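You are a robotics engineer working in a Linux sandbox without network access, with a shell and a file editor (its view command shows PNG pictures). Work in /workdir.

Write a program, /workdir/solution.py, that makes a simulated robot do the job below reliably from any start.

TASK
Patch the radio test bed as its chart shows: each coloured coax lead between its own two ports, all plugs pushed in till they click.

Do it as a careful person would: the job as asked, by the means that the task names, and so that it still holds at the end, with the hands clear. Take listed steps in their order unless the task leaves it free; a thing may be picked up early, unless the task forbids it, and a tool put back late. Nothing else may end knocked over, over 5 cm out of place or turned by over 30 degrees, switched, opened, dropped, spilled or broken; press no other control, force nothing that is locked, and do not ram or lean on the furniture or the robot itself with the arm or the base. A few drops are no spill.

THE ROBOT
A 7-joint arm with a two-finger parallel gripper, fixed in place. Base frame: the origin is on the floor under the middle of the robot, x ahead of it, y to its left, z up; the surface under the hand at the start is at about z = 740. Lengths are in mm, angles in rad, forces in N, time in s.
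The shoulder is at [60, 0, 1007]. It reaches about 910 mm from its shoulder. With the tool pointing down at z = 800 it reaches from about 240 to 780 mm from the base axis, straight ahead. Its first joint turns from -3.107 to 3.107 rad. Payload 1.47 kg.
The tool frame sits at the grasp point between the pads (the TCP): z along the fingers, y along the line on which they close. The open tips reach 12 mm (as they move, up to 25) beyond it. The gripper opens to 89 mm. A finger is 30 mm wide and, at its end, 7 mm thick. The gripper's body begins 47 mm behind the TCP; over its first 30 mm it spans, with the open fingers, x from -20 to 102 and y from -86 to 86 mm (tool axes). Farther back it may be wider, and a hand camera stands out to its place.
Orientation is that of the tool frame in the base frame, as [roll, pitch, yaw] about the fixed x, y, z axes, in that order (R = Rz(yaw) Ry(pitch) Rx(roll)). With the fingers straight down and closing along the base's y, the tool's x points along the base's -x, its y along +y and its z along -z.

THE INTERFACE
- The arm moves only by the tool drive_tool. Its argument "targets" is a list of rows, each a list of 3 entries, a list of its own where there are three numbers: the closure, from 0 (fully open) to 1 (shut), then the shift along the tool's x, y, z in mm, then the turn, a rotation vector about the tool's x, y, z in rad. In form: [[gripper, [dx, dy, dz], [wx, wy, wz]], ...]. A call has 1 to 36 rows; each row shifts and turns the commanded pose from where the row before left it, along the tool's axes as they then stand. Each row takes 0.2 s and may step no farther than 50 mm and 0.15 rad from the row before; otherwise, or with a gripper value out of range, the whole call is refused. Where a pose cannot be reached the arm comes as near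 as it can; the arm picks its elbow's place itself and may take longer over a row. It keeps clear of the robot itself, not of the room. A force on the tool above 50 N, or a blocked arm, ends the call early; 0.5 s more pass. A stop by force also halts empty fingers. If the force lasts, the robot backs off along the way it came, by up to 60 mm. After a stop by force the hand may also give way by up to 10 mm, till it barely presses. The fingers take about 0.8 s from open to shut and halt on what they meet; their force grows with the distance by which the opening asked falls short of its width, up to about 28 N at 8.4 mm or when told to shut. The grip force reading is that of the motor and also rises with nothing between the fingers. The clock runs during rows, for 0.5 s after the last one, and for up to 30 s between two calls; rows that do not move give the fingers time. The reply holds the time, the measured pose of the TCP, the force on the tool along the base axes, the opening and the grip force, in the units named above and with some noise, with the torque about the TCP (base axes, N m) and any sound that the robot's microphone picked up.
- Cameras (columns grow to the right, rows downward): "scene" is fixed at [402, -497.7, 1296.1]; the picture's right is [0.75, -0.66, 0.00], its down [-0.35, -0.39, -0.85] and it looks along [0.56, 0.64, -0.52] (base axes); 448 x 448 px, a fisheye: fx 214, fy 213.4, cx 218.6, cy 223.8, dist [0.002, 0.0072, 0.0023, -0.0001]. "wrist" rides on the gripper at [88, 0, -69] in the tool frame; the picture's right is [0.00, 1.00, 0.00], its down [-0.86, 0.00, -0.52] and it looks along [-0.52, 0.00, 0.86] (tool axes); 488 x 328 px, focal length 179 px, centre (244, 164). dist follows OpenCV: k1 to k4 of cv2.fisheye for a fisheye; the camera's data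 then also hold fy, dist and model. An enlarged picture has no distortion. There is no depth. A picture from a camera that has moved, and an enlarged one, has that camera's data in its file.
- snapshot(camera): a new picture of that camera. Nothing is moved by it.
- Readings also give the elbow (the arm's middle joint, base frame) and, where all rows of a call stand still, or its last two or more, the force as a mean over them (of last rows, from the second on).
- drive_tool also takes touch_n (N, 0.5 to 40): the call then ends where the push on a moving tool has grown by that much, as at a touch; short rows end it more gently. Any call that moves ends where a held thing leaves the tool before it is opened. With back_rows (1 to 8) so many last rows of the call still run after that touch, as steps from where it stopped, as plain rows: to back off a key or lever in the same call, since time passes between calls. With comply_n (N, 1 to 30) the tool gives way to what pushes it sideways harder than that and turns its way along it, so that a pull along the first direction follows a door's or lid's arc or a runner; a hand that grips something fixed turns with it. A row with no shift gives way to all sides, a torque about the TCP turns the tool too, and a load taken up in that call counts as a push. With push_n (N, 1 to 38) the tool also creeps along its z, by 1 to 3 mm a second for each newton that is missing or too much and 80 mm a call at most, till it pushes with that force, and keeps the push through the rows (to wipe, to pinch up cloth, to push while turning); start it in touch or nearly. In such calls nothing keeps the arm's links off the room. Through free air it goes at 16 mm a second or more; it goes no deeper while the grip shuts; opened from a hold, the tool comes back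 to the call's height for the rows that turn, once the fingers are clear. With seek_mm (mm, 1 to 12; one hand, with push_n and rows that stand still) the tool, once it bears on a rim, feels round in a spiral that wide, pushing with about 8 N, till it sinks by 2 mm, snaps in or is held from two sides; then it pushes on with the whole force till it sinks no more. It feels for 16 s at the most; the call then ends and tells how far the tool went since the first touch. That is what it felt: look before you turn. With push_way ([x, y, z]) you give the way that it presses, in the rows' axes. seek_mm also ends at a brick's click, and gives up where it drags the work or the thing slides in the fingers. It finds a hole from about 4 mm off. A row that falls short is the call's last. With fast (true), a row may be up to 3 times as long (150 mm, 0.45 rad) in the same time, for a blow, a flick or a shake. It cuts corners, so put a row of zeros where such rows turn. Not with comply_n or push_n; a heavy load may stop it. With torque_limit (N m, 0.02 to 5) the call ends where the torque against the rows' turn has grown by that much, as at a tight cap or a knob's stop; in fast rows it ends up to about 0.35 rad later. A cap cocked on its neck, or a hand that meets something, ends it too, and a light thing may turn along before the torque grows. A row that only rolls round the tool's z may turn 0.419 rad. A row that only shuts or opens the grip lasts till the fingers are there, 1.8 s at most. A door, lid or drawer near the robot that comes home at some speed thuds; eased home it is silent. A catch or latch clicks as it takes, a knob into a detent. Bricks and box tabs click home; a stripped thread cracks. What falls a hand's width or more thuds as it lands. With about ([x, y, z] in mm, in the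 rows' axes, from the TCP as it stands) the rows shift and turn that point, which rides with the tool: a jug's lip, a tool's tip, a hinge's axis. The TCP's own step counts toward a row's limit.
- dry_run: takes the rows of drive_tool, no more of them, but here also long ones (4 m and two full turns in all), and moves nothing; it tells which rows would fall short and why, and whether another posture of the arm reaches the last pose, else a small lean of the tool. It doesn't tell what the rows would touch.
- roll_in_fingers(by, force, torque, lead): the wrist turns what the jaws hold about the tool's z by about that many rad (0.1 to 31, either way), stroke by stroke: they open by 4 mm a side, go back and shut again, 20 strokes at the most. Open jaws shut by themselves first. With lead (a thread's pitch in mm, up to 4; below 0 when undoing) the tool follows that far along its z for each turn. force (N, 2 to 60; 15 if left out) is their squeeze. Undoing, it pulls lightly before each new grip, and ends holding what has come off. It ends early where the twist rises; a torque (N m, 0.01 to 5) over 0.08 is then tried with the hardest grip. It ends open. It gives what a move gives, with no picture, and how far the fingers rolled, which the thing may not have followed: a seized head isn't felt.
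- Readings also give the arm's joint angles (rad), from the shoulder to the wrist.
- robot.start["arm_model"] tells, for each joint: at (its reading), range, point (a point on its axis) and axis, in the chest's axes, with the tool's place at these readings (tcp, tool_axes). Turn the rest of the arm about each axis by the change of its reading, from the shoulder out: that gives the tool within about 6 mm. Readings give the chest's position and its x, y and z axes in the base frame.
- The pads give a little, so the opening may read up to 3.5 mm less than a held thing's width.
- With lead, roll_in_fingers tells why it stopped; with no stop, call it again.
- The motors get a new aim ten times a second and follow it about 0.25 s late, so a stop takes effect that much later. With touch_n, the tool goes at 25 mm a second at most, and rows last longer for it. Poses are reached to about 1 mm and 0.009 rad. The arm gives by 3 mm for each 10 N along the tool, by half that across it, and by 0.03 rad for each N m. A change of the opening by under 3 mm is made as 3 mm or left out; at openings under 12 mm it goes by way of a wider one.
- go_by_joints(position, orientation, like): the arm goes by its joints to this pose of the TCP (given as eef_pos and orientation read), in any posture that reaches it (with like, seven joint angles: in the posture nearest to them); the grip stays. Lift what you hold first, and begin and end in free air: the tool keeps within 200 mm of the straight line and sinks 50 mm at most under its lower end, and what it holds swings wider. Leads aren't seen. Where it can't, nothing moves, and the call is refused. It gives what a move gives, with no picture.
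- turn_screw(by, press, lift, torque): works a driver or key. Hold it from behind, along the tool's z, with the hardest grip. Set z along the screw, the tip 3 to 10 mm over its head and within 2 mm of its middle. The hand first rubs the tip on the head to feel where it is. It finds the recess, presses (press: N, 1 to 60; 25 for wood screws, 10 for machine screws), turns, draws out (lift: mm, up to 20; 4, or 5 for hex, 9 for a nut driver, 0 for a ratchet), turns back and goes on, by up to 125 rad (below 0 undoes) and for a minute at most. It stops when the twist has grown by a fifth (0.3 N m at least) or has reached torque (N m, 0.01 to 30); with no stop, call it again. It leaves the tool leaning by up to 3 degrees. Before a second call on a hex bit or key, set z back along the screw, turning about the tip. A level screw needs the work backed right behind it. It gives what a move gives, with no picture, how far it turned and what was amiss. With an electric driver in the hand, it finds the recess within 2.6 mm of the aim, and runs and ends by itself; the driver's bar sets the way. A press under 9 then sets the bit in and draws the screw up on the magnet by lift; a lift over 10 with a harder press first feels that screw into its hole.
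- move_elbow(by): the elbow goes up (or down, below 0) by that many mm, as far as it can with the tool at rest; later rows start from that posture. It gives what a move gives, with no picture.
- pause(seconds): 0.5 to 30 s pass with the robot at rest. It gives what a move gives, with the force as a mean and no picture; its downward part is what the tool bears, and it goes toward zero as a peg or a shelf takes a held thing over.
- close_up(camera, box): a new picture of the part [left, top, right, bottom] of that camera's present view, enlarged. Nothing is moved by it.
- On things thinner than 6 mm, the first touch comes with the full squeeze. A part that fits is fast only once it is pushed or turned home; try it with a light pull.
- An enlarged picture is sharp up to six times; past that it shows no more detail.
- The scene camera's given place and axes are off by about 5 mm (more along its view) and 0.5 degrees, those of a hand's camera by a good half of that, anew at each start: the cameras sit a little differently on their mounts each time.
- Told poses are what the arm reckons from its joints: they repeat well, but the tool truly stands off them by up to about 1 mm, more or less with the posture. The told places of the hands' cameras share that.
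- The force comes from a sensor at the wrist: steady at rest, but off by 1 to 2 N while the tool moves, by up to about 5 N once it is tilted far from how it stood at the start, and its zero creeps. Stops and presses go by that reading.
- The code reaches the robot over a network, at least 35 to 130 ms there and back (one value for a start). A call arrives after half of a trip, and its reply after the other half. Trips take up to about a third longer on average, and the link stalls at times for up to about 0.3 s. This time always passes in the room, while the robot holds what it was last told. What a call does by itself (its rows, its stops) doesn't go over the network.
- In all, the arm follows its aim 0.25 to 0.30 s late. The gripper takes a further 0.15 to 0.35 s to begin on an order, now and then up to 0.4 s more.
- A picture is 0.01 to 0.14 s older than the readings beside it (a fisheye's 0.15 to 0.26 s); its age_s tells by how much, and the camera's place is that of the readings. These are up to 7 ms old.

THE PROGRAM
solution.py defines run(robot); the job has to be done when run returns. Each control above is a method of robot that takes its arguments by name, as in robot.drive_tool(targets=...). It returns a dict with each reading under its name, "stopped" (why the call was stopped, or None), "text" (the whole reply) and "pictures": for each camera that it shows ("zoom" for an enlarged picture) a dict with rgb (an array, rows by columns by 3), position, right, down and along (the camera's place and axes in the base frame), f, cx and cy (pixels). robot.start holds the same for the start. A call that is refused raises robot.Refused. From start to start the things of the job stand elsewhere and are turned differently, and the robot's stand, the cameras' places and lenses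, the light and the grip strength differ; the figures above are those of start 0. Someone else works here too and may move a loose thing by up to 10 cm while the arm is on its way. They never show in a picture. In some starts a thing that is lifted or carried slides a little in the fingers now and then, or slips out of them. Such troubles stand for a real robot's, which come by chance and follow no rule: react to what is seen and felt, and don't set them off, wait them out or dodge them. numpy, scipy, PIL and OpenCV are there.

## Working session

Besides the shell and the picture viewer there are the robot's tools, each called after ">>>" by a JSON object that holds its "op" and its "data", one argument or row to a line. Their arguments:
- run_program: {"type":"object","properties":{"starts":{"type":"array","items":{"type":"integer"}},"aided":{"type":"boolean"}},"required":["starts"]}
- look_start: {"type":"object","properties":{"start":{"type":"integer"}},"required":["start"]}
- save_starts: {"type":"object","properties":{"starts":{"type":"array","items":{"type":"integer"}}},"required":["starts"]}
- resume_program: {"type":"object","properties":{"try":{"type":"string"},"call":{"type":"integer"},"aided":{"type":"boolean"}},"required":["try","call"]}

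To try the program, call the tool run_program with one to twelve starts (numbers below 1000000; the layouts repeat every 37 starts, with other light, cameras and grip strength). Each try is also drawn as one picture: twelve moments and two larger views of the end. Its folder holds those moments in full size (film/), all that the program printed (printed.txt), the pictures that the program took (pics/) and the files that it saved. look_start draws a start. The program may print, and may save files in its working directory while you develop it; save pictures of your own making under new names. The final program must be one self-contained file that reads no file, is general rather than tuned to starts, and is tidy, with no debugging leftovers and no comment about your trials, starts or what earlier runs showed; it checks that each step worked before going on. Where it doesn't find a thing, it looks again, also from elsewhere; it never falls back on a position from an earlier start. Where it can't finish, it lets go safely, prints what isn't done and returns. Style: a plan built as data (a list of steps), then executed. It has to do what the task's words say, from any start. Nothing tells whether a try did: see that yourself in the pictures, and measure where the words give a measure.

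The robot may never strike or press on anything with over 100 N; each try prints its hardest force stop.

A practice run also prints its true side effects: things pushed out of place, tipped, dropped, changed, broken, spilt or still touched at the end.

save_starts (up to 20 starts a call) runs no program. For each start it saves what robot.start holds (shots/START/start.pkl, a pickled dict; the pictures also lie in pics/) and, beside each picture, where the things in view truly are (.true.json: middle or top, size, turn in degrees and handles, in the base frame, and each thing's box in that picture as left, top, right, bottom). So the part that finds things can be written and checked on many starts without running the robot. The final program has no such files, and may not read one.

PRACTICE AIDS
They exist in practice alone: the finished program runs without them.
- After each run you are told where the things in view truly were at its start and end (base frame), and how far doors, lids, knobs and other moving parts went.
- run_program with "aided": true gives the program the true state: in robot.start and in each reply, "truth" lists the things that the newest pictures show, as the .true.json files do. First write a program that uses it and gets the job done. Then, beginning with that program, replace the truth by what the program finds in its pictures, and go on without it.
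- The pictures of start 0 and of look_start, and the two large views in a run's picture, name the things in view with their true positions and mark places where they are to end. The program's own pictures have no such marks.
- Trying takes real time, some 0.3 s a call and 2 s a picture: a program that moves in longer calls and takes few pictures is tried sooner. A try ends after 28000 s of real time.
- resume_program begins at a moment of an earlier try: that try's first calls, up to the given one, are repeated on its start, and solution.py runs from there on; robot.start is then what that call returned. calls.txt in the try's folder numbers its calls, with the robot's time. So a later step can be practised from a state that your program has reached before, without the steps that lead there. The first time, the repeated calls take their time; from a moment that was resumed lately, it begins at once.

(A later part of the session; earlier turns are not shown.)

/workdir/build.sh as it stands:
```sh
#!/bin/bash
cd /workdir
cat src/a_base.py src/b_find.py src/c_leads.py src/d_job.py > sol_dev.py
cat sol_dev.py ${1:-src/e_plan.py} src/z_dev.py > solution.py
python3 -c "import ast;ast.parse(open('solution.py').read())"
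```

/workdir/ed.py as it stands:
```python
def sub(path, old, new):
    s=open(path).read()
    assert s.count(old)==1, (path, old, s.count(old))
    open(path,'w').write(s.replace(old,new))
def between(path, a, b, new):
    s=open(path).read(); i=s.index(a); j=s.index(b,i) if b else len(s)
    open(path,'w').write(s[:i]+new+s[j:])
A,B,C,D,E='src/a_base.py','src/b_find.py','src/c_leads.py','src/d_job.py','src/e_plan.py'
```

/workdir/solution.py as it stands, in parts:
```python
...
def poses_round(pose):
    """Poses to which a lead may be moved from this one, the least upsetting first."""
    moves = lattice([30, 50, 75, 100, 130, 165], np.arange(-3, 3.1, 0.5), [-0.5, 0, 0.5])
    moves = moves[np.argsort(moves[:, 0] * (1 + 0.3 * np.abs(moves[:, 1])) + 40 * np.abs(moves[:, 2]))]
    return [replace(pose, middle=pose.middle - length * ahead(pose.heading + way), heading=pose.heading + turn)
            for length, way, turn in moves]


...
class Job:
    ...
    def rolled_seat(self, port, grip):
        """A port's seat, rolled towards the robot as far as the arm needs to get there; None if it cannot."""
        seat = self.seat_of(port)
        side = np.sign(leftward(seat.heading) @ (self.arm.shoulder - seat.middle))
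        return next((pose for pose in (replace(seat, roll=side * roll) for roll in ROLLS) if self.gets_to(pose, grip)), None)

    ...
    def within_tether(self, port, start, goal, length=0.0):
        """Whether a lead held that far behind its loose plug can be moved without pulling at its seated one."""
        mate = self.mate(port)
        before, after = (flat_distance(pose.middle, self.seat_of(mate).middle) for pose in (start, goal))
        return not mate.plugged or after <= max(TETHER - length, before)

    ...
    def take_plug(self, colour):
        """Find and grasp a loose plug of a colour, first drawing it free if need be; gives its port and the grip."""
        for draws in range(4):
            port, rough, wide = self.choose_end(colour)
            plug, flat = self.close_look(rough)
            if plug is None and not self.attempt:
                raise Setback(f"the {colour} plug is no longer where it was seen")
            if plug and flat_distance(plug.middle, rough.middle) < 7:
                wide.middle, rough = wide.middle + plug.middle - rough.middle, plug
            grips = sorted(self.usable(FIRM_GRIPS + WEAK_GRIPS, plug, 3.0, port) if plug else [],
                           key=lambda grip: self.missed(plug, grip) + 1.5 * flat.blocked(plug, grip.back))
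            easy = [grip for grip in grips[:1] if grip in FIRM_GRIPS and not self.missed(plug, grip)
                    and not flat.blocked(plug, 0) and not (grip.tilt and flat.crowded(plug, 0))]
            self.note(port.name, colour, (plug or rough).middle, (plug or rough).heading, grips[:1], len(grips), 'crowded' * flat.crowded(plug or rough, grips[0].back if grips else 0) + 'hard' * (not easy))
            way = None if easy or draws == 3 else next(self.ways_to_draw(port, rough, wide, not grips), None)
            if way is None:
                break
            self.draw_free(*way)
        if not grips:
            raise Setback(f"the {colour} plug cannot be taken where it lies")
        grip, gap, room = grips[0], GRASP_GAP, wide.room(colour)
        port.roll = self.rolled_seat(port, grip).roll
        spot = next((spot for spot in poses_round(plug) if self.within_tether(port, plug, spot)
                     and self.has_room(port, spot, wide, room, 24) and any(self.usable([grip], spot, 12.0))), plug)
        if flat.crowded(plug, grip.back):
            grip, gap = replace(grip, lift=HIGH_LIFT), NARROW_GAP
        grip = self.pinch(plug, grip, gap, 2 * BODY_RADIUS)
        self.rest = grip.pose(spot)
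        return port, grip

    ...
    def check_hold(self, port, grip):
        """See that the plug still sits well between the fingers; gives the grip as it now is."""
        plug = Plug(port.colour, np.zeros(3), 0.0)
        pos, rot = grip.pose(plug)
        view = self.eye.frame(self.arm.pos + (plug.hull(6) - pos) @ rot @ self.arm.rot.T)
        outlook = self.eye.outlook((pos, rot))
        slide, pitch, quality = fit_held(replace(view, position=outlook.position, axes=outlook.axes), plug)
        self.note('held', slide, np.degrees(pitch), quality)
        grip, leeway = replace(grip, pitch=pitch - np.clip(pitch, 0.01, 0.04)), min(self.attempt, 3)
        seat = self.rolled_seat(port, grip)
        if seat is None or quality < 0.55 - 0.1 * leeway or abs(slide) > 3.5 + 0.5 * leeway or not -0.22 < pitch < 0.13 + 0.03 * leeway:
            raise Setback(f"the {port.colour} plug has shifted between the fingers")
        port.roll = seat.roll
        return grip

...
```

```bash
cd /workdir; sed -n '/INSP\|inspect OUT 3/,$p' runs/025_start4/notes.txt | grep -v -E "push|emulator|receiver \[|transmitter \[|lifted|carried|lettering|depth|inspect" | cut -c1-150 | head -60; grep -E "^\[228" runs/025_start4/notes.txt | grep push | head -14
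```

```text
[199 t864] covers {'purple': {'orange'}}
[199 t864] order ['purple', 'yellow']
[206 t870] OUT 3 purple [499.65, 258.41, 746.5] 1.250 [Grip(tilt=0.0, back=0.0, lift=1.5, pitch=0.0)] 8 
[206 t879] touch 0.000 [0.04, 0.39, -1.5]
[206 t882] pinched 13.100 1.000
[208 t889] held -4.670 -10.153 0.660
[208 t889] SETBACK the purple plug has shifted between the fingers
[226 t932] OUT 3 purple [412.15, 163.95, 746.5] 1.880 [Grip(tilt=0.0, back=0.0, lift=1.5, pitch=0.0)] 8 
[226 t942] touch -0.100 [0.42, 1.06, -1.6]
[226 t945] pinched 12.900 1.600
[228 t957] held -3.870 -0.940 0.459
[228 t1084] SETBACK the purple plug did not click into OUT 3
[246 t1132] OUT 3 purple [381.43, 162.92, 746.5] 2.310 [Grip(tilt=0.0, back=0.0, lift=1.5, pitch=0.0)] 8 
[246 t1142] touch 0.100 [0.33, 0.51, -1.4]
[246 t1144] pinched 13.600 1.300
[248 t1158] held -2.870 0.539 0.476
[248 t1227] SETBACK the purple plug did not click into OUT 3
[255 t1255] transmitter B yellow [240.85, 551.74, 746.5] 0.806 [Grip(tilt=0.0, back=0.0, lift=1.5, pitch=0.0)] 8 
[255 t1264] touch -0.100 [-0.2, 0.38, -1.6]
[255 t1266] pinched 12.900 1.300
[257 t1274] held -2.600 -5.214 0.879
[275 t1324] OUT 3 purple [403.57, 135.92, 746.5] 2.290 [Grip(tilt=0.0, back=0.0, lift=1.5, pitch=0.0)] 8 
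[275 t1335] touch 0.300 [0.18, -0.4, -1.2]
[275 t1338] pinched 13.100 1.100
[277 t1351] held -2.270 0.298 0.439
[277 t1500] SETBACK the purple plug did not click into OUT 3
[295 t1552] OUT 3 purple [422.24, 109.01, 746.5] 2.250 [Grip(tilt=0.0, back=0.0, lift=1.5, pitch=0.0)] 8 
[295 t1561] touch 0.300 [0.29, -0.24, -1.2]
[295 t1563] pinched 12.900 1.200
[297 t1577] held -4.060 -6.211 0.471
[297 t1742] SETBACK the purple plug did not click into OUT 3
[315 t1794] OUT 3 purple [446.7, 74.85, 746.5] 2.390 [Grip(tilt=0.0, back=0.0, lift=1.5, pitch=0.0)] 8 
[315 t1803] touch 0.100 [0.22, -0.05, -1.4]
[315 t1806] pinched 12.900 0.900
[317 t1820] held -4.670 -8.296 0.452
[317 t2000] SETBACK the purple plug did not click into OUT 3
[331 t2043] covers {}
[331 t2043] order ['purple']
[338 t2052] OUT 3 purple [474.57, 38.15, 746.5] 2.664 [Grip(tilt=0.0, back=0.0, lift=1.5, pitch=0.0)] 8 
[338 t2064] touch 0.100 [0.9, 0.81, -1.4]
[338 t2066] pinched 12.900 1.200
[340 t2082] held -4.130 -5.535 0.457
[340 t2082] SETBACK the purple plug has shifted between the fingers
[358 t2134] OUT 3 purple [514.13, 11.01, 746.5] 2.936 [] 0 hard
[358 t2134] SETBACK the purple plug cannot be taken where it lies
[376 t2161] OUT 3 purple [514.07, 11.19, 746.5] 2.936 [] 0 hard
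[376 t2161] SETBACK the purple plug cannot be taken where it lies
[394 t2188] OUT 3 purple [514.16, 11.08, 746.5] 2.936 [] 0 hard
[394 t2188] SETBACK the purple plug cannot be taken where it lies
[412 t2215] OUT 3 purple [514.37, 11.09, 746.5] 2.936 [] 0 hard
[412 t2215] SETBACK the purple plug cannot be taken where it lies
[430 t2242] OUT 3 purple [514.22, 11.09, 746.5] 2.936 [] 0 hard
[430 t2242] SETBACK the purple plug cannot be taken where it lies
[438 t2267] real time 2691.456
[228 t962] push 2.880 0.569 -0.190 0.260 
[228 t963] push 5.616 0.175 -0.239 0.130 
[228 t965] push 7.296 2.393 -0.677 0.820 
[228 t966] push 7.437 8.963 0.695 3.730 
[228 t967] push 7.578 12.524 0.566 4.630 
[228 t968] push 7.861 16.863 0.867 5.070 
[228 t969] push 8.062 20.946 0.794 5.610 
[228 t971] push 10.544 21.742 0.587 6.710 
[228 t972] push 10.827 26.203 0.590 6.360 
[228 t973] push 10.968 28.897 1.203 5.950 
[228 t974] push 11.042 28.309 0.252 3.120 
[228 t976] push 11.183 30.064 0.676 2.730 
[228 t982] push 2.374 0.030 -0.027 0.060 
[228 t983] push 5.340 0.104 0.041 0.380 
```

View /workdir/runs/025_start4/film.png

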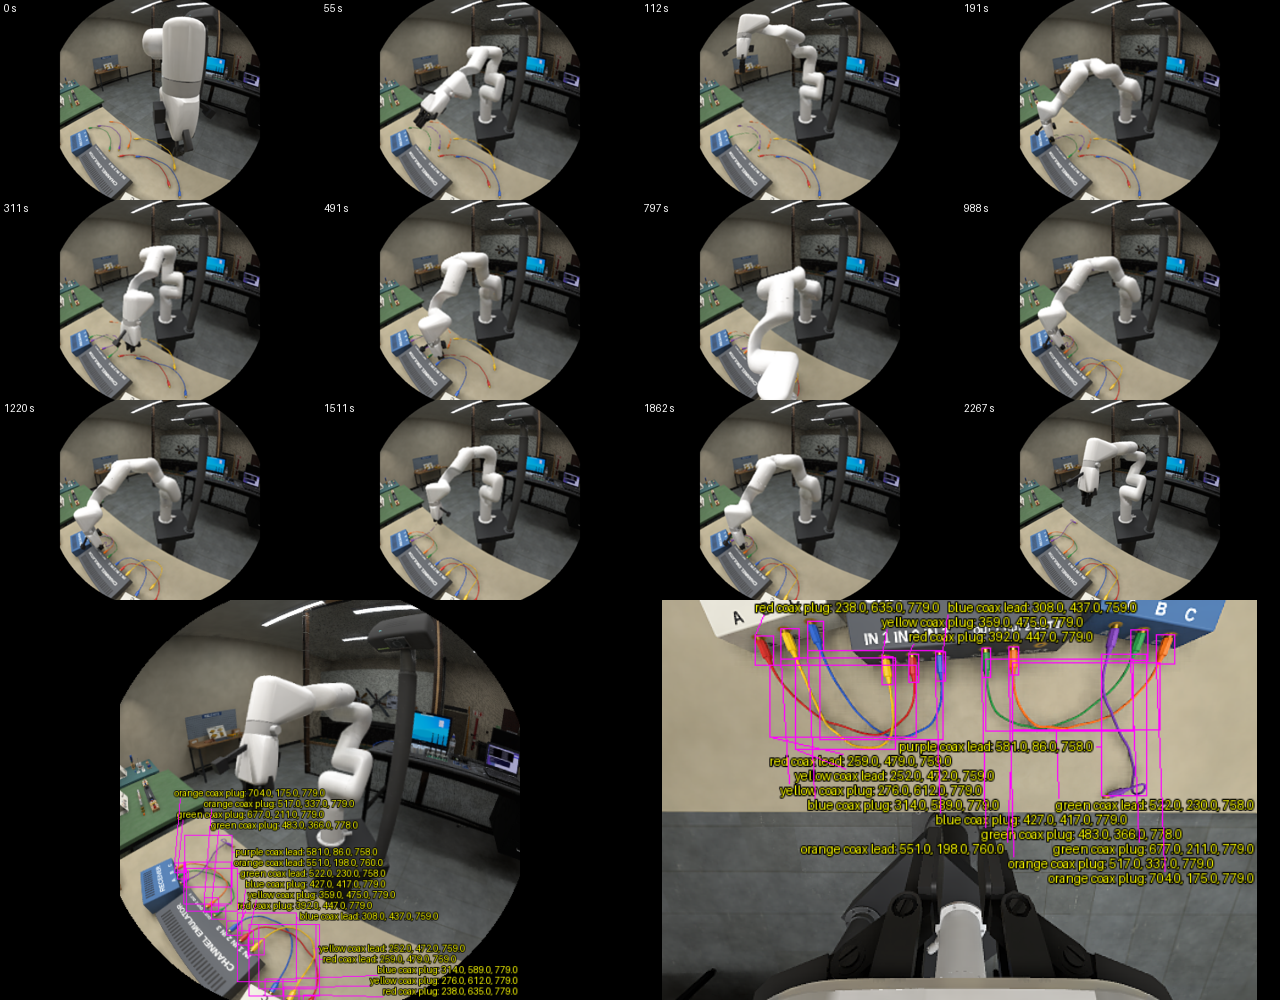

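```bash
cd /workdir && awk '$0 ~ / 9[3-5][0-9]\.[0-9]/' runs/025_start4/calls.txt | cut -c1-140 | tail -32; head -3 runs/025_start4/calls.txt | cut -c1-200
```

```text
621 932.4 s drive_tool
622 932.5 s close_up
623 934.4 s drive_tool
624 938.4 s drive_tool
625 940.4 s drive_tool
626 941.6 s drive_tool
627 942.8 s drive_tool
628 944.6 s drive_tool
629 948.7 s drive_tool
630 956.8 s drive_tool
631 956.9 s close_up
632 957.0 s close_up
633 959.8 s drive_tool
1 2.0 s drive_tool
2 7.0 s drive_tool
3 7.1 s snapshot
```

```bash
cd /workdir && cat sol_dev.py > solution.py && cat >> solution.py <<'E'

def run(robot):
    from PIL import Image
    def save(name, r, key):
        Image.fromarray(np.asarray(r["pictures"][key]["rgb"]).astype(np.uint8)).save(name + ".png")
    r = robot.snapshot(camera="wrist"); save("w", r, "wrist")
    save("z", robot.close_up(camera="wrist", box=[180, 130, 308, 230]), "zoom")
    r = robot.snapshot(camera="scene"); save("s", r, "scene")
    c = r["pictures"]["scene"]; p = np.array([517., 290, 800]) - c["position"]
    l = np.array([p @ c["right"], p @ c["down"], p @ c["along"]]); th = np.arctan2(np.hypot(l[0], l[1]), l[2])
    u = np.array([c["cx"], c["cy"]]) + c["f"] * th * l[:2] / np.hypot(l[0], l[1])
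    save("sz", robot.close_up(camera="scene", box=[int(u[0] - 45), int(u[1] - 45), int(u[0] + 45), int(u[1] + 45)]), "zoom")
    print(r["text"][:600])
E
```

```text
(no output)
```

>>> {"op": "resume_program", "data": {
  "try": "025_start4",
  "call": 630
}}

```text
start 4: the program ran to its end; ended at 958 s after 4 calls; force stops 0; side effects: bed purple lead a is still touched; picture: runs/026_start4/film.png
truly, at the start (base frame, mm): red coax lead middle [245.0, 395.0, 743.0]; red coax plug middle [153.0, 547.0, 746.0], turned 3.0 degrees; red coax plug middle [414.0, 341.0, 746.0], turned -79.0 degrees; yellow coax lead middle [161.0, 287.0, 739.0]; yellow coax plug middle [99.0, 453.0, 746.0], turned -8.0 degrees; yellow coax plug middle [316.0, 201.0, 746.0], turned -90.0 degrees; blue coax lead middle [161.0, 446.0, 744.0]; blue coax plug middle [113.0, 617.0, 746.0], turned -13.0 degrees; blue coax plug middle [308.0, 349.0, 747.0], turned -95.0 degrees; green coax lead middle [593.0, 133.0, 743.0]; green coax plug middle [506.0, 287.0, 746.0], turned 1.0 degrees; green coax plug middle [761.0, 74.0, 746.0], turned -81.0 degrees; orange coax lead middle [413.0, 93.0, 743.0]; orange coax plug middle [369.0, 265.0, 746.0], turned -14.0 degrees; orange coax plug middle [559.0, -7.0, 746.0], turned -96.0 degrees; purple coax lead middle [508.0, 119.0, 743.0]
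truly, at the end (base frame, mm): red coax lead middle [257.0, 481.0, 758.0]; red coax plug middle [238.0, 635.0, 780.0], turned -31.0 degrees; red coax plug middle [390.0, 447.0, 780.0], turned -43.0 degrees; yellow coax lead middle [236.0, 435.0, 754.0]; yellow coax plug middle [239.0, 550.0, 747.0], turned -44.0 degrees; yellow coax plug middle [357.0, 476.0, 780.0], turned -41.0 degrees; blue coax lead middle [306.0, 437.0, 760.0]; blue coax plug middle [314.0, 589.0, 780.0], turned -32.0 degrees; blue coax plug middle [424.0, 416.0, 780.0], turned -42.0 degrees; green coax lead middle [520.0, 230.0, 760.0]; green coax plug middle [479.0, 365.0, 779.0], turned -40.0 degrees; green coax plug middle [677.0, 211.0, 779.0], turned -55.0 degrees; orange coax lead middle [549.0, 197.0, 763.0]; orange coax plug middle [513.0, 335.0, 779.0], turned -41.0 degrees; orange coax plug middle [704.0, 175.0, 780.0], turned -55.0 degrees; purple coax lead middle [528.0, 228.0, 795.0]
taken
```

```bash
cd /workdir && ls runs/026_start4 && python3 - <<'E'
import cv2, numpy as np
ims=[cv2.imread(f'runs/026_start4/{n}.png') for n in ('w','z','sz')]
ims=[cv2.resize(i,(int(i.shape[1]*480/i.shape[0]),480),interpolation=cv2.INTER_CUBIC) for i in ims]
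cv2.imwrite('v/a.png',np.hstack(ims))
E
```

```text
calls.txt
film
film.png
pics
printed.txt
s.png
solution.py
sz.png
w.png
z.png
```

View /workdir/v/a.png

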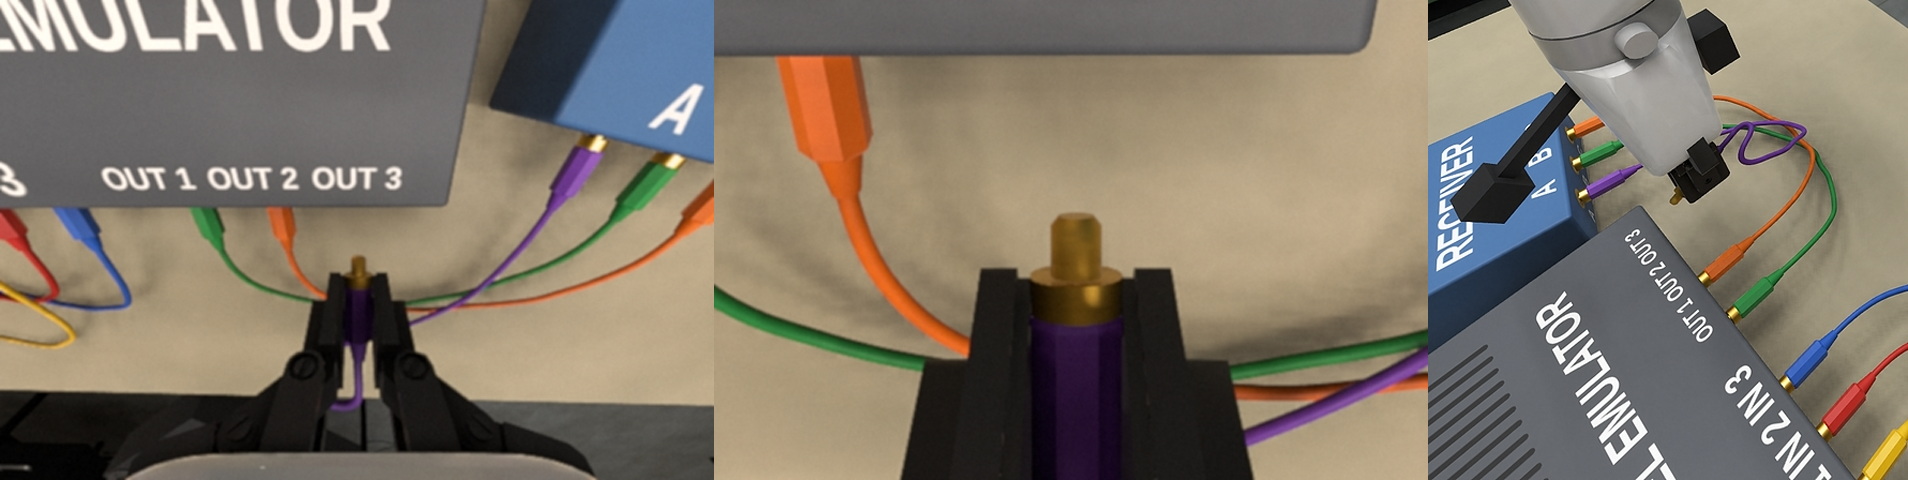

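```bash
cd /workdir && python3 - <<'E'
from ed import *
sub(D,'''        port.roll = self.rolled_seat(port, grip).roll
        spot = next((spot for spot in poses_round(plug) if self.within_tether(port, plug, spot)
''','''        seat = self.rolled_seat(port, grip)
        port.roll = seat.roll
        spot = next((spot for spot in poses_round(replace(plug, heading=seat.heading)) if self.within_tether(port, plug, spot)
''')
E
./build.sh; cp -r src src_v4; tail -3 solution.py; python3 -c "print([n%37 for n in (741,779,817,855,894,932,975,1014,1053,1091,1131,1170)])"
```

```text
def _init2(self, robot):
    JOB.append(self); _init(self, robot)
Job.__init__ = _init2
[1, 2, 3, 4, 6, 7, 13, 15, 17, 18, 21, 23]
```

>>> {"op": "run_program", "data": {
  "starts": [741,779,817,855,894,932,975,1014,1053,1091,1131,1170]
}}

```text
start 741: the program ran to its end; ended at 913 s after 603 calls; force stops 0; side effects: none; picture: runs/027_start741/film.png
truly, at the start (base frame, mm): red coax lead middle [225.0, 544.0, 743.0]; red coax plug middle [152.0, 705.0, 746.0], turned -4.0 degrees; red coax plug middle [387.0, 470.0, 746.0], turned -86.0 degrees; yellow coax lead middle [176.0, 409.0, 743.0]; yellow coax plug middle [89.0, 556.0, 746.0], turned 1.0 degrees; yellow coax plug middle [345.0, 345.0, 746.0], turned -80.0 degrees; blue coax lead middle [148.0, 515.0, 743.0]; blue coax plug middle [88.0, 683.0, 746.0], turned -9.0 degrees; blue coax plug middle [300.0, 428.0, 746.0], turned -91.0 degrees; green coax lead middle [671.0, 203.0, 743.0]; green coax plug middle [543.0, 326.0, 746.0], turned 18.0 degrees; orange coax lead middle [452.0, 139.0, 743.0]; orange coax plug middle [384.0, 303.0, 746.0], turned -7.0 degrees; purple coax lead middle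 [361.0, 182.0, 744.0]; purple coax plug middle [266.0, 332.0, 746.0], turned 6.0 degrees; transmitter middle [318.0, 747.0, 774.0], turned -25.0 degrees
truly, at the end (base frame, mm): red coax lead middle [266.0, 533.0, 759.0]; red coax plug middle [236.0, 679.0, 779.0], turned -25.0 degrees; red coax plug middle [408.0, 526.0, 779.0], turned -49.0 degrees; yellow coax lead middle [255.0, 544.0, 762.0]; yellow coax plug middle [277.0, 660.0, 780.0], turned -25.0 degrees; yellow coax plug middle [379.0, 560.0, 780.0], turned -48.0 degrees; blue coax lead middle [316.0, 494.0, 762.0]; blue coax plug middle [318.0, 641.0, 780.0], turned -26.0 degrees; blue coax plug middle [437.0, 492.0, 779.0], turned -49.0 degrees; green coax lead middle [521.0, 289.0, 764.0]; green coax plug middle [486.0, 433.0, 779.0], turned -46.0 degrees; green coax plug middle [669.0, 253.0, 779.0], turned -47.0 degrees; orange coax lead middle [552.0, 258.0, 771.0]; orange coax plug middle [515.0, 401.0, 780.0], turned -50.0 degrees; orange coax plug middle [703.0, 222.0, 780.0], turned -46.0 degrees; purple coax lead middle [520.0, 257.0, 760.0]
All leads are plugged in as the chart shows.

start 779: the program ran to its end; ended at 694 s after 481 calls; force stops 0; side effects: none; picture: runs/027_start779/film.png
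truly, at the start (base frame, mm): red coax lead middle [397.0, 285.0, 743.0]; red coax plug middle [478.0, 447.0, 746.0], turned -49.0 degrees; red coax plug middle [443.0, 122.0, 746.0], turned -128.0 degrees; yellow coax lead middle [247.0, 269.0, 743.0]; yellow coax plug middle [328.0, 427.0, 746.0], turned -56.0 degrees; yellow coax plug middle [289.0, 97.0, 746.0], turned -138.0 degrees; blue coax lead middle [406.0, 317.0, 745.0]; blue coax plug middle [448.0, 493.0, 746.0], turned -39.0 degrees; blue coax plug middle [472.0, 147.0, 746.0], turned -135.0 degrees; green coax lead middle [301.0, -104.0, 745.0]; green coax plug middle [347.0, 62.0, 746.0], turned -46.0 degrees; green coax plug middle [394.0, -247.0, 747.0], turned -114.0 degrees; orange coax lead middle [380.0, -279.0, 743.0]; orange coax plug middle [437.0, -111.0, 746.0], turned -47.0 degrees; orange coax plug middle [447.0, -443.0, 746.0], turned -129.0 degrees; purple coax lead middle [320.0, -184.0, 743.0]
truly, at the end (base frame, mm): red coax lead middle [421.0, 257.0, 765.0]; red coax plug middle [496.0, 395.0, 780.0], turned -84.0 degrees; red coax plug middle [497.0, 128.0, 780.0], turned -86.0 degrees; yellow coax lead middle [400.0, 257.0, 763.0]; yellow coax plug middle [498.0, 350.0, 780.0], turned -86.0 degrees; yellow coax plug middle [492.0, 173.0, 780.0], turned -84.0 degrees; blue coax lead middle [413.0, 190.0, 764.0]; blue coax plug middle [502.0, 305.0, 780.0], turned -86.0 degrees; blue coax plug middle [501.0, 83.0, 780.0], turned -85.0 degrees; green coax lead middle [428.0, -119.0, 761.0]; green coax plug middle [507.0, 7.0, 779.0], turned -82.0 degrees; green coax plug middle [516.0, -237.0, 779.0], turned -91.0 degrees; orange coax lead middle [433.0, -164.0, 763.0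]; orange coax plug middle [512.0, -37.0, 780.0], turned -84.0 degrees; orange coax plug middle [518.0, -283.0, 779.0], turned -88.0 degrees; purple coax lead middle [415.0, -141.0, 760.0]
All leads are plugged in as the chart shows.

start 817: the program ran to its end; ended at 700 s after 469 calls; force stops 0; side effects: none; picture: runs/027_start817/film.png
truly, at the start (base frame, mm): red coax lead middle [251.0, 538.0, 743.0]; red coax plug middle [167.0, 694.0, 746.0], turned 0.0 degrees; red coax plug middle [417.0, 475.0, 746.0], turned -82.0 degrees; yellow coax lead middle [239.0, 389.0, 743.0]; yellow coax plug middle [122.0, 522.0, 746.0], turned 13.0 degrees; yellow coax plug middle [415.0, 366.0, 746.0], turned -69.0 degrees; blue coax lead middle [184.0, 467.0, 743.0]; blue coax plug middle [116.0, 633.0, 746.0], turned -7.0 degrees; blue coax plug middle [340.0, 388.0, 746.0], turned -89.0 degrees; green coax lead middle [526.0, 239.0, 745.0]; green coax plug middle [471.0, 405.0, 746.0], turned -11.0 degrees; green coax plug middle [680.0, 154.0, 746.0], turned -92.0 degrees; orange coax lead middle [453.0, 116.0, 743.0]; orange coax plug middle [396.0, 284.0, 746.0], turned -9.0 degrees; purple coax lead middle [593.0, 159.0, 743.0]; purple coax plug middle [542.0, 329.0, 746.0], turned -9.0 degrees
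truly, at the end (base frame, mm): red coax lead middle [286.0, 517.0, 764.0]; red coax plug middle [242.0, 653.0, 780.0], turned -44.0 degrees; red coax plug middle [441.0, 498.0, 779.0], turned -48.0 degrees; yellow coax lead middle [276.0, 503.0, 763.0]; yellow coax plug middle [272.0, 621.0, 780.0], turned -46.0 degrees; yellow coax plug middle [411.0, 530.0, 780.0], turned -45.0 degrees; blue coax lead middle [330.0, 458.0, 760.0]; blue coax plug middle [303.0, 588.0, 780.0], turned -46.0 degrees; blue coax plug middle [473.0, 466.0, 779.0], turned -46.0 degrees; green coax lead middle [553.0, 263.0, 766.0]; green coax plug middle [525.0, 410.0, 780.0], turned -44.0 degrees; green coax plug middle [702.0, 222.0, 780.0], turned -55.0 degrees; orange coax lead middle [582.0, 230.0, 771.0]; orange coax plug middle [557.0, 379.0, 780.0], turned -46.0 degrees; orange coax plug middle [729.0, 185.0, 780.0], turned -54.0 degrees; purple coax lead middle [557.0, 235.0, 760.0]
All leads are plugged in as the chart shows.

start 855: the program ran to its end; ended at 697 s after 465 calls; force stops 0; side effects: none; picture: runs/027_start855/film.png
truly, at the start (base frame, mm): red coax lead middle [245.0, 395.0, 743.0]; red coax plug middle [153.0, 547.0, 746.0], turned 3.0 degrees; red coax plug middle [414.0, 341.0, 746.0], turned -79.0 degrees; yellow coax lead middle [161.0, 287.0, 739.0]; yellow coax plug middle [99.0, 453.0, 746.0], turned -8.0 degrees; yellow coax plug middle [316.0, 201.0, 746.0], turned -90.0 degrees; blue coax lead middle [161.0, 446.0, 744.0]; blue coax plug middle [113.0, 617.0, 746.0], turned -13.0 degrees; blue coax plug middle [308.0, 349.0, 747.0], turned -95.0 degrees; green coax lead middle [593.0, 133.0, 743.0]; green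 coax plug middle [506.0, 287.0, 746.0], turned 1.0 degrees; green coax plug middle [761.0, 74.0, 746.0], turned -81.0 degrees; orange coax lead middle [413.0, 93.0, 743.0]; orange coax plug middle [369.0, 265.0, 746.0], turned -14.0 degrees; orange coax plug middle [559.0, -7.0, 746.0], turned -96.0 degrees; purple coax lead middle [508.0, 119.0, 743.0]
truly, at the end (base frame, mm): red coax lead middle [258.0, 478.0, 763.0]; red coax plug middle [238.0, 636.0, 780.0], turned -31.0 degrees; red coax plug middle [390.0, 447.0, 780.0], turned -43.0 degrees; yellow coax lead middle [249.0, 473.0, 762.0]; yellow coax plug middle [276.0, 612.0, 780.0], turned -31.0 degrees; yellow coax plug middle [356.0, 476.0, 780.0], turned -42.0 degrees; blue coax lead middle [306.0, 437.0, 760.0]; blue coax plug middle [315.0, 589.0, 779.0], turned -31.0 degrees; blue coax plug middle [424.0, 416.0, 779.0], turned -42.0 degrees; green coax lead middle [522.0, 229.0, 761.0]; green coax plug middle [479.0, 365.0, 779.0], turned -40.0 degrees; green coax plug middle [678.0, 211.0, 780.0], turned -54.0 degrees; orange coax lead middle [549.0, 197.0, 768.0]; orange coax plug middle [513.0, 336.0, 780.0], turned -42.0 degrees; orange coax plug middle [704.0, 175.0, 780.0], turned -54.0 degrees; purple coax lead middle [531.0, 202.0, 761.0]
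All leads are plugged in as the chart shows.

start 894: the program ran to its end; ended at 768 s after 487 calls; force stops 0; side effects: none; picture: runs/027_start894/film.png
truly, at the start (base frame, mm): red coax lead middle [288.0, 464.0, 744.0]; red coax plug middle [239.0, 631.0, 746.0], turned -15.0 degrees; red coax plug middle [441.0, 373.0, 746.0], turned -96.0 degrees; yellow coax lead middle [203.0, 362.0, 743.0]; yellow coax plug middle [108.0, 512.0, 746.0], turned 4.0 degrees; yellow coax plug middle [373.0, 311.0, 746.0], turned -78.0 degrees; blue coax lead middle [231.0, 552.0, 743.0]; blue coax plug middle [160.0, 712.0, 746.0], turned -4.0 degrees; blue coax plug middle [392.0, 484.0, 746.0], turned -85.0 degrees; green coax lead middle [579.0, 191.0, 743.0]; green coax plug middle [506.0, 352.0, 746.0], turned -4.0 degrees; green coax plug middle [740.0, 117.0, 746.0], turned -86.0 degrees; orange coax lead middle [482.0, 100.0, 743.0]; orange coax plug middle [414.0, 263.0, 746.0], turned -6.0 degrees; orange coax plug middle [641.0, 22.0, 746.0], turned -88.0 degrees; purple coax lead middle [617.0, 149.0, 745.0]
truly, at the end (base frame, mm): red coax lead middle [297.0, 517.0, 761.0]; red coax plug middle [262.0, 670.0, 779.0], turned -37.0 degrees; red coax plug middle [438.0, 485.0, 779.0], turned -50.0 degrees; yellow coax lead middle [285.0, 510.0, 761.0]; yellow coax plug middle [297.0, 642.0, 780.0], turned -39.0 degrees; yellow coax plug middle [408.0, 517.0, 780.0], turned -47.0 degrees; blue coax lead middle [329.0, 485.0, 763.0]; blue coax plug middle [332.0, 615.0, 780.0], turned -40.0 degrees; blue coax plug middle [469.0, 451.0, 780.0], turned -49.0 degrees; green coax lead middle [551.0, 246.0, 764.0]; green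 coax plug middle [521.0, 395.0, 779.0], turned -45.0 degrees; green coax plug middle [695.0, 200.0, 779.0], turned -49.0 degrees; orange coax lead middle [581.0, 212.0, 770.0]; orange coax plug middle [551.0, 363.0, 780.0], turned -47.0 degrees; orange coax plug middle [726.0, 166.0, 780.0], turned -48.0 degrees; purple coax lead middle [549.0, 215.0, 760.0]
All leads are plugged in as the chart shows.

start 932: the program ran to its end; ended at 783 s after 496 calls; force stops 0; side effects: none; picture: runs/027_start932/film.png
truly, at the start (base frame, mm): red coax lead middle [155.0, 473.0, 743.0]; red coax plug middle [81.0, 634.0, 746.0], turned -4.0 degrees; red coax plug middle [316.0, 400.0, 746.0], turned -86.0 degrees; yellow coax lead middle [109.0, 339.0, 743.0]; yellow coax plug middle [4.0, 482.0, 746.0], turned 8.0 degrees; yellow coax plug middle [282.0, 300.0, 746.0], turned -74.0 degrees; blue coax lead middle [81.0, 437.0, 743.0]; blue coax plug middle [11.0, 599.0, 746.0], turned -5.0 degrees; blue coax plug middle [241.0, 360.0, 746.0], turned -87.0 degrees; green coax lead middle [473.0, 155.0, 743.0]; green coax plug middle [400.0, 316.0, 746.0], turned -4.0 degrees; green coax plug middle [634.0, 81.0, 746.0], turned -86.0 degrees; orange coax lead middle [394.0, 82.0, 743.0]; orange coax plug middle [326.0, 245.0, 746.0], turned -6.0 degrees; orange coax plug middle [554.0, 4.0, 746.0], turned -88.0 degrees; purple coax lead middle [438.0, 119.0, 743.0]
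truly, at the end (base frame, mm): red coax lead middle [180.0, 485.0, 764.0]; red coax plug middle [150.0, 628.0, 780.0], turned -46.0 degrees; red coax plug middle [330.0, 452.0, 780.0], turned -52.0 degrees; yellow coax lead middle [170.0, 473.0, 763.0]; yellow coax plug middle [180.0, 595.0, 780.0], turned -47.0 degrees; yellow coax plug middle [302.0, 486.0, 780.0], turned -50.0 degrees; blue coax lead middle [218.0, 428.0, 762.0]; blue coax plug middle [211.0, 562.0, 780.0], turned -47.0 degrees; blue coax plug middle [360.0, 417.0, 780.0], turned -50.0 degrees; green coax lead middle [441.0, 217.0, 762.0]; green coax plug middle [407.0, 357.0, 779.0], turned -47.0 degrees; green coax plug middle [592.0, 183.0, 779.0], turned -51.0 degrees; orange coax lead middle [471.0, 183.0, 769.0]; orange coax plug middle [436.0, 324.0, 780.0], turned -50.0 degrees; orange coax plug middle [623.0, 150.0, 780.0], turned -49.0 degrees; purple coax lead middle [468.0, 171.0, 762.0]
All leads are plugged in as the chart shows.

start 975: the program ran to its end; ended at 751 s after 490 calls; force stops 0; side effects: none; picture: runs/027_start975/film.png
truly, at the start (base frame, mm): red coax lead middle [233.0, 411.0, 743.0]; red coax plug middle [156.0, 570.0, 746.0], turned -3.0 degrees; red coax plug middle [396.0, 341.0, 746.0], turned -84.0 degrees; yellow coax lead middle [139.0, 456.0, 744.0]; yellow coax plug middle [67.0, 618.0, 746.0], turned -5.0 degrees; yellow coax plug middle [299.0, 381.0, 747.0], turned -87.0 degrees; blue coax lead middle [178.0, 347.0, 743.0]; blue coax plug middle [105.0, 509.0, 747.0], turned -4.0 degrees; blue coax plug middle [339.0, 273.0, 746.0], turned -86.0 degrees; green coax lead middle [458.0, 29.0, 745.0]; green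 coax plug middle [348.0, 151.0, 746.0], turned 7.0 degrees; green coax plug middle [623.0, 51.0, 747.0], turned -48.0 degrees; orange coax lead middle [557.0, 23.0, 743.0]; orange coax plug middle [519.0, 195.0, 746.0], turned -16.0 degrees; orange coax plug middle [701.0, -80.0, 746.0], turned -96.0 degrees; purple coax lead middle [487.0, 33.0, 744.0]
truly, at the end (base frame, mm): red coax lead middle [246.0, 421.0, 766.0]; red coax plug middle [206.0, 567.0, 780.0], turned -49.0 degrees; red coax plug middle [393.0, 377.0, 780.0], turned -44.0 degrees; yellow coax lead middle [229.0, 406.0, 762.0]; yellow coax plug middle [234.0, 533.0, 780.0], turned -50.0 degrees; yellow coax plug middle [362.0, 409.0, 780.0], turned -44.0 degrees; blue coax lead middle [282.0, 361.0, 767.0]; blue coax plug middle [264.0, 498.0, 780.0], turned -49.0 degrees; blue coax plug middle [426.0, 346.0, 780.0], turned -45.0 degrees; green coax lead middle [498.0, 150.0, 761.0]; green coax plug middle [479.0, 293.0, 779.0], turned -43.0 degrees; green coax plug middle [643.0, 125.0, 780.0], turned -52.0 degrees; orange coax lead middle [532.0, 115.0, 762.0]; orange coax plug middle [511.0, 262.0, 780.0], turned -44.0 degrees; orange coax plug middle [671.0, 89.0, 780.0], turned -51.0 degrees; purple coax lead middle [504.0, 126.0, 760.0]
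All leads are plugged in as the chart shows.

start 1014: the program ran to its end; ended at 746 s after 496 calls; force stops 0; side effects: none; picture: runs/027_start1014/film.png
truly, at the start (base frame, mm): red coax lead middle [255.0, 361.0, 743.0]; red coax plug middle [416.0, 287.0, 746.0], turned -86.0 degrees; yellow coax plug middle [266.0, 202.0, 746.0], turned -93.0 degrees; blue coax lead middle [166.0, 367.0, 743.0]; blue coax plug middle [321.0, 281.0, 746.0], turned -90.0 degrees; green coax lead middle [544.0, 84.0, 743.0]; green coax plug middle [470.0, 245.0, 746.0], turned -4.0 degrees; green coax plug middle [705.0, 11.0, 746.0], turned -86.0 degrees; orange coax lead middle [437.0, -27.0, 743.0]; orange coax plug middle [359.0, 133.0, 746.0], turned -3.0 degrees; orange coax plug middle [600.0, -96.0, 746.0], turned -84.0 degrees; purple coax lead middle [502.0, 7.0, 743.0]; purple coax plug middle [430.0, 168.0, 746.0], turned -4.0 degrees; purple coax plug middle [663.0, -68.0, 746.0], turned -86.0 degrees; channel emulator middle [515.0, 372.0, 774.0], turned -46.0 degrees; receiver middle [731.0, 166.0, 774.0], turned -50.0 degrees
truly, at the end (base frame, mm): red coax lead middle [254.0, 404.0, 761.0]; red coax plug middle [244.0, 558.0, 780.0], turned -41.0 degrees; red coax plug middle [387.0, 363.0, 779.0], turned -48.0 degrees; yellow coax lead middle [245.0, 398.0, 761.0]; yellow coax plug middle [279.0, 530.0, 780.0], turned -41.0 degrees; yellow coax plug middle [357.0, 395.0, 780.0], turned -46.0 degrees; blue coax lead middle [297.0, 354.0, 763.0]; blue coax plug middle [312.0, 500.0, 780.0], turned -42.0 degrees; blue coax plug middle [420.0, 331.0, 780.0], turned -46.0 degrees; green coax lead middle [506.0, 134.0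, 762.0]; green coax plug middle [472.0, 276.0, 779.0], turned -43.0 degrees; green coax plug middle [657.0, 104.0, 779.0], turned -52.0 degrees; orange coax lead middle [536.0, 102.0, 769.0]; orange coax plug middle [504.0, 245.0, 780.0], turned -45.0 degrees; orange coax plug middle [687.0, 70.0, 780.0], turned -51.0 degrees; purple coax lead middle [511.0, 105.0, 760.0]
All leads are plugged in as the chart shows.

start 1053: the program ran to its end; ended at 724 s after 471 calls; force stops 0; side effects: none; picture: runs/027_start1053/film.png
truly, at the start (base frame, mm): red coax lead middle [283.0, 499.0, 743.0]; red coax plug middle [219.0, 665.0, 746.0], turned -7.0 degrees; red coax plug middle [440.0, 417.0, 746.0], turned -89.0 degrees; yellow coax lead middle [189.0, 359.0, 743.0]; yellow coax plug middle [109.0, 518.0, 746.0], turned -2.0 degrees; yellow coax plug middle [353.0, 293.0, 746.0], turned -84.0 degrees; blue coax lead middle [246.0, 421.0, 743.0]; blue coax plug middle [169.0, 581.0, 746.0], turned -3.0 degrees; blue coax plug middle [409.0, 351.0, 746.0], turned -85.0 degrees; green coax lead middle [550.0, 179.0, 743.0]; green coax plug middle [481.0, 345.0, 746.0], turned -8.0 degrees; orange coax lead middle [495.0, 61.0, 743.0]; orange coax plug middle [416.0, 220.0, 746.0], turned -2.0 degrees; purple coax lead middle [592.0, 91.0, 743.0]; purple coax plug middle [493.0, 239.0, 746.0], turned 5.0 degrees
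truly, at the end (base frame, mm): red coax lead middle [339.0, 473.0, 761.0]; red coax plug middle [311.0, 632.0, 779.0], turned -28.0 degrees; red coax plug middle [473.0, 438.0, 780.0], turned -43.0 degrees; yellow coax lead middle [329.0, 468.0, 762.0]; yellow coax plug middle [351.0, 611.0, 780.0], turned -30.0 degrees; yellow coax plug middle [438.0, 467.0, 780.0], turned -41.0 degrees; blue coax lead middle [386.0, 433.0, 765.0]; blue coax plug middle [390.0, 589.0, 780.0], turned -30.0 degrees; blue coax plug middle [506.0, 408.0, 780.0], turned -41.0 degrees; green coax lead middle [609.0, 213.0, 762.0]; green coax plug middle [564.0, 359.0, 779.0], turned -40.0 degrees; green coax plug middle [759.0, 188.0, 780.0], turned -57.0 degrees; orange coax lead middle [630.0, 184.0, 768.0]; orange coax plug middle [597.0, 329.0, 780.0], turned -41.0 degrees; orange coax plug middle [783.0, 150.0, 780.0], turned -57.0 degrees; purple coax lead middle [612.0, 191.0, 761.0]
All leads are plugged in as the chart shows.

start 1091: the program ran to its end; ended at 787 s after 526 calls; force stops 0; side effects: none; picture: runs/027_start1091/film.png
truly, at the start (base frame, mm): red coax lead middle [190.0, 570.0, 743.0]; red coax plug middle [126.0, 735.0, 746.0], turned -7.0 degrees; red coax plug middle [347.0, 487.0, 746.0], turned -89.0 degrees; yellow coax lead middle [91.0, 549.0, 743.0]; yellow coax plug middle [12.0, 707.0, 746.0], turned -2.0 degrees; yellow coax plug middle [255.0, 481.0, 746.0], turned -83.0 degrees; blue coax lead middle [126.0, 463.0, 744.0]; blue coax plug middle [65.0, 630.0, 747.0], turned -7.0 degrees; blue coax plug middle [282.0, 379.0, 746.0], turned -89.0 degrees; green coax lead middle [406.0, 247.0, 743.0]; green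 coax plug middle [367.0, 419.0, 746.0], turned -16.0 degrees; green coax plug middle [550.0, 142.0, 746.0], turned -98.0 degrees; orange coax lead middle [493.0, 133.0, 748.0]; orange coax plug middle [469.0, 302.0, 746.0], turned -21.0 degrees; orange coax plug middle [624.0, 8.0, 746.0], turned -103.0 degrees; purple coax lead middle [321.0, 158.0, 743.0]
truly, at the end (base frame, mm): red coax lead middle [230.0, 506.0, 763.0]; red coax plug middle [184.0, 643.0, 779.0], turned -39.0 degrees; red coax plug middle [382.0, 497.0, 780.0], turned -44.0 degrees; yellow coax lead middle [222.0, 496.0, 762.0]; yellow coax plug middle [218.0, 614.0, 780.0], turned -41.0 degrees; yellow coax plug middle [349.0, 527.0, 780.0], turned -42.0 degrees; blue coax lead middle [274.0, 455.0, 760.0]; blue coax plug middle [252.0, 585.0, 779.0], turned -41.0 degrees; blue coax plug middle [415.0, 465.0, 779.0], turned -43.0 degrees; green coax lead middle [501.0, 272.0, 766.0]; green coax plug middle [471.0, 415.0, 780.0], turned -42.0 degrees; green coax plug middle [655.0, 238.0, 780.0], turned -60.0 degrees; orange coax lead middle [525.0, 246.0, 763.0]; orange coax plug middle [504.0, 385.0, 780.0], turned -42.0 degrees; orange coax plug middle [678.0, 199.0, 780.0], turned -60.0 degrees; purple coax lead middle [509.0, 248.0, 764.0]
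All leads are plugged in as the chart shows.

start 1131: the program ran to its end; ended at 813 s after 542 calls; force stops 0; side effects: none; picture: runs/027_start1131/film.png
truly, at the start (base frame, mm): red coax lead middle [279.0, 564.0, 743.0]; red coax plug middle [411.0, 445.0, 746.0], turned -104.0 degrees; yellow coax lead middle [229.0, 309.0, 743.0]; yellow coax plug middle [390.0, 219.0, 747.0], turned -98.0 degrees; blue coax lead middle [261.0, 438.0, 743.0]; blue coax plug middle [422.0, 364.0, 746.0], turned -86.0 degrees; green coax lead middle [468.0, 149.0, 745.0]; green coax plug middle [348.0, 281.0, 747.0], turned 12.0 degrees; green coax plug middle [646.0, 115.0, 746.0], turned -77.0 degrees; orange coax lead middle [544.0, 84.0, 743.0]; orange coax plug middle [470.0, 245.0, 746.0], turned -4.0 degrees; orange coax plug middle [705.0, 11.0, 746.0], turned -86.0 degrees; purple coax lead middle [725.0, 155.0, 743.0]; purple coax plug middle [619.0, 297.0, 746.0], turned 8.0 degrees; channel emulator middle [617.0, 468.0, 774.0], turned -44.0 degrees
truly, at the end (base frame, mm): red coax lead middle [336.0, 469.0, 763.0]; red coax plug middle [289.0, 604.0, 779.0], turned -43.0 degrees; red coax plug middle [490.0, 455.0, 779.0], turned -46.0 degrees; yellow coax lead middle [326.0, 455.0, 763.0]; yellow coax plug middle [321.0, 573.0, 780.0], turned -45.0 degrees; yellow coax plug middle [458.0, 485.0, 779.0], turned -43.0 degrees; blue coax lead middle [379.0, 415.0, 761.0]; blue coax plug middle [353.0, 541.0, 780.0], turned -45.0 degrees; blue coax plug middle [524.0, 424.0, 780.0], turned -44.0 degrees; green coax lead middle [595.0, 221.0, 767.0]; green coax plug middle [578.0, 372.0, 780.0], turned -43.0 degrees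; green coax plug middle [739.0, 176.0, 780.0], turned -55.0 degrees; orange coax lead middle [624.0, 187.0, 770.0]; orange coax plug middle [610.0, 341.0, 780.0], turned -44.0 degrees; orange coax plug middle [765.0, 140.0, 780.0], turned -55.0 degrees; purple coax lead middle [600.0, 198.0, 759.0]
All leads are plugged in as the chart shows.

start 1170: the program ran to its end; ended at 815 s after 542 calls; force stops 0; side effects: none; picture: runs/027_start1170/film.png
truly, at the start (base frame, mm): red coax lead middle [296.0, 473.0, 743.0]; red coax plug middle [223.0, 634.0, 746.0], turned -4.0 degrees; red coax plug middle [458.0, 400.0, 746.0], turned -86.0 degrees; yellow coax lead middle [238.0, 353.0, 743.0]; yellow coax plug middle [142.0, 502.0, 746.0], turned 4.0 degrees; yellow coax plug middle [409.0, 303.0, 746.0], turned -78.0 degrees; blue coax lead middle [261.0, 438.0, 743.0]; blue coax plug middle [187.0, 599.0, 746.0], turned -4.0 degrees; blue coax plug middle [422.0, 364.0, 746.0], turned -86.0 degrees; green coax lead middle [674.0, 137.0, 743.0]; green coax plug middle [581.0, 288.0, 746.0], turned 3.0 degrees; orange coax lead middle [531.0, 44.0, 743.0]; orange coax plug middle [439.0, 196.0, 746.0], turned 3.0 degrees; orange coax plug middle [700.0, -10.0, 746.0], turned -79.0 degrees; purple coax lead middle [579.0, 119.0, 743.0]; purple coax plug middle [506.0, 281.0, 746.0], turned -4.0 degrees
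truly, at the end (base frame, mm): red coax lead middle [314.0, 479.0, 763.0]; red coax plug middle [281.0, 626.0, 779.0], turned -42.0 degrees; red coax plug middle [460.0, 447.0, 779.0], turned -48.0 degrees; yellow coax lead middle [303.0, 468.0, 762.0]; yellow coax plug middle [314.0, 596.0, 780.0], turned -44.0 degrees; yellow coax plug middle [429.0, 478.0, 780.0], turned -45.0 degrees; blue coax lead middle [355.0, 426.0, 762.0]; blue coax plug middle [346.0, 565.0, 780.0], turned -44.0 degrees; blue coax plug middle [493.0, 415.0, 779.0], turned -46.0 degrees; green coax lead middle [577.0, 219.0, 763.0]; green coax plug middle [546.0, 361.0, 780.0], turned -44.0 degrees; green coax plug middle [725.0, 192.0, 780.0], turned -48.0 degrees; orange coax lead middle [608.0, 185.0, 770.0]; orange coax plug middle [578.0, 330.0, 780.0], turned -45.0 degrees; orange coax plug middle [756.0, 159.0, 780.0], turned -47.0 degrees; purple coax lead middle [581.0, 189.0, 761.0]
All leads are plugged in as the chart shows.
```

```bash
cd /workdir && cat build.sh && wc src/* && grep -n "note" src/*.py | grep -v z_dev
```

```text
#!/bin/bash
cd /workdir
cat src/a_base.py src/b_find.py src/c_leads.py src/d_job.py > sol_dev.py
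cat sol_dev.py ${1:-src/e_plan.py} src/z_dev.py > solution.py
python3 -c "import ast;ast.parse(open('solution.py').read())"
  414  2312 19243 src/a_base.py
  149   960  7953 src/b_find.py
  233  1602 13239 src/c_leads.py
  616  3784 33720 src/d_job.py
   58   189  1895 src/e_plan.py
   43   192  1842 src/z_dev.py
 1513  9039 77892 total
src/d_job.py:142:        self.note('bench', self.bench, self.eye.seat - self.eye.told_seat)
src/d_job.py:185:            self.note(name, found, turned, quality)
src/d_job.py:210:    def note(self, *a):
src/d_job.py:261:        self.note('covers', {k: v for k, v in covers.items() if v})
src/d_job.py:265:        self.note('order', order)
src/d_job.py:357:        self.note('touch', arm.pos[2] - floor, arm.pos - pos)
src/d_job.py:363:        self.note('pinched', arm.gap, arm.pos[2] - floor)
src/d_job.py:387:            self.note('hooked', arm.pos, arm.force)
src/d_job.py:429:                        self.note('draw', margin, hold.room, hold.length, hold.pose.middle, goal.middle, spot.middle, grip)
src/d_job.py:458:            self.note(port.name, colour, (plug or rough).middle, (plug or rough).heading, grips[:1], len(grips), 'crowded' * flat.crowded(plug or rough, grips[0].back if grips else 0) + 'hard' * (not easy))
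src/d_job.py:490:        self.note('lifted', arm.force)
src/d_job.py:492:        self.note('carried', arm.force, arm.gap)
src/d_job.py:509:        self.note('lettering', quality, offset)
src/d_job.py:521:        self.note('held', slide, np.degrees(pitch), quality)
src/d_job.py:539:            self.note('push', depths[-1] + 11, pushes[-1], load @ np.cross(UP, axis), load[2], arm.heard)
src/d_job.py:557:            self.note('depth', (arm.pos - home) @ axis, arm.force)
src/d_job.py:593:            self.note('inspect', port.name, proud if port.plugged else None)
src/e_plan.py:36:            job.note('SETBACK', setback)
```

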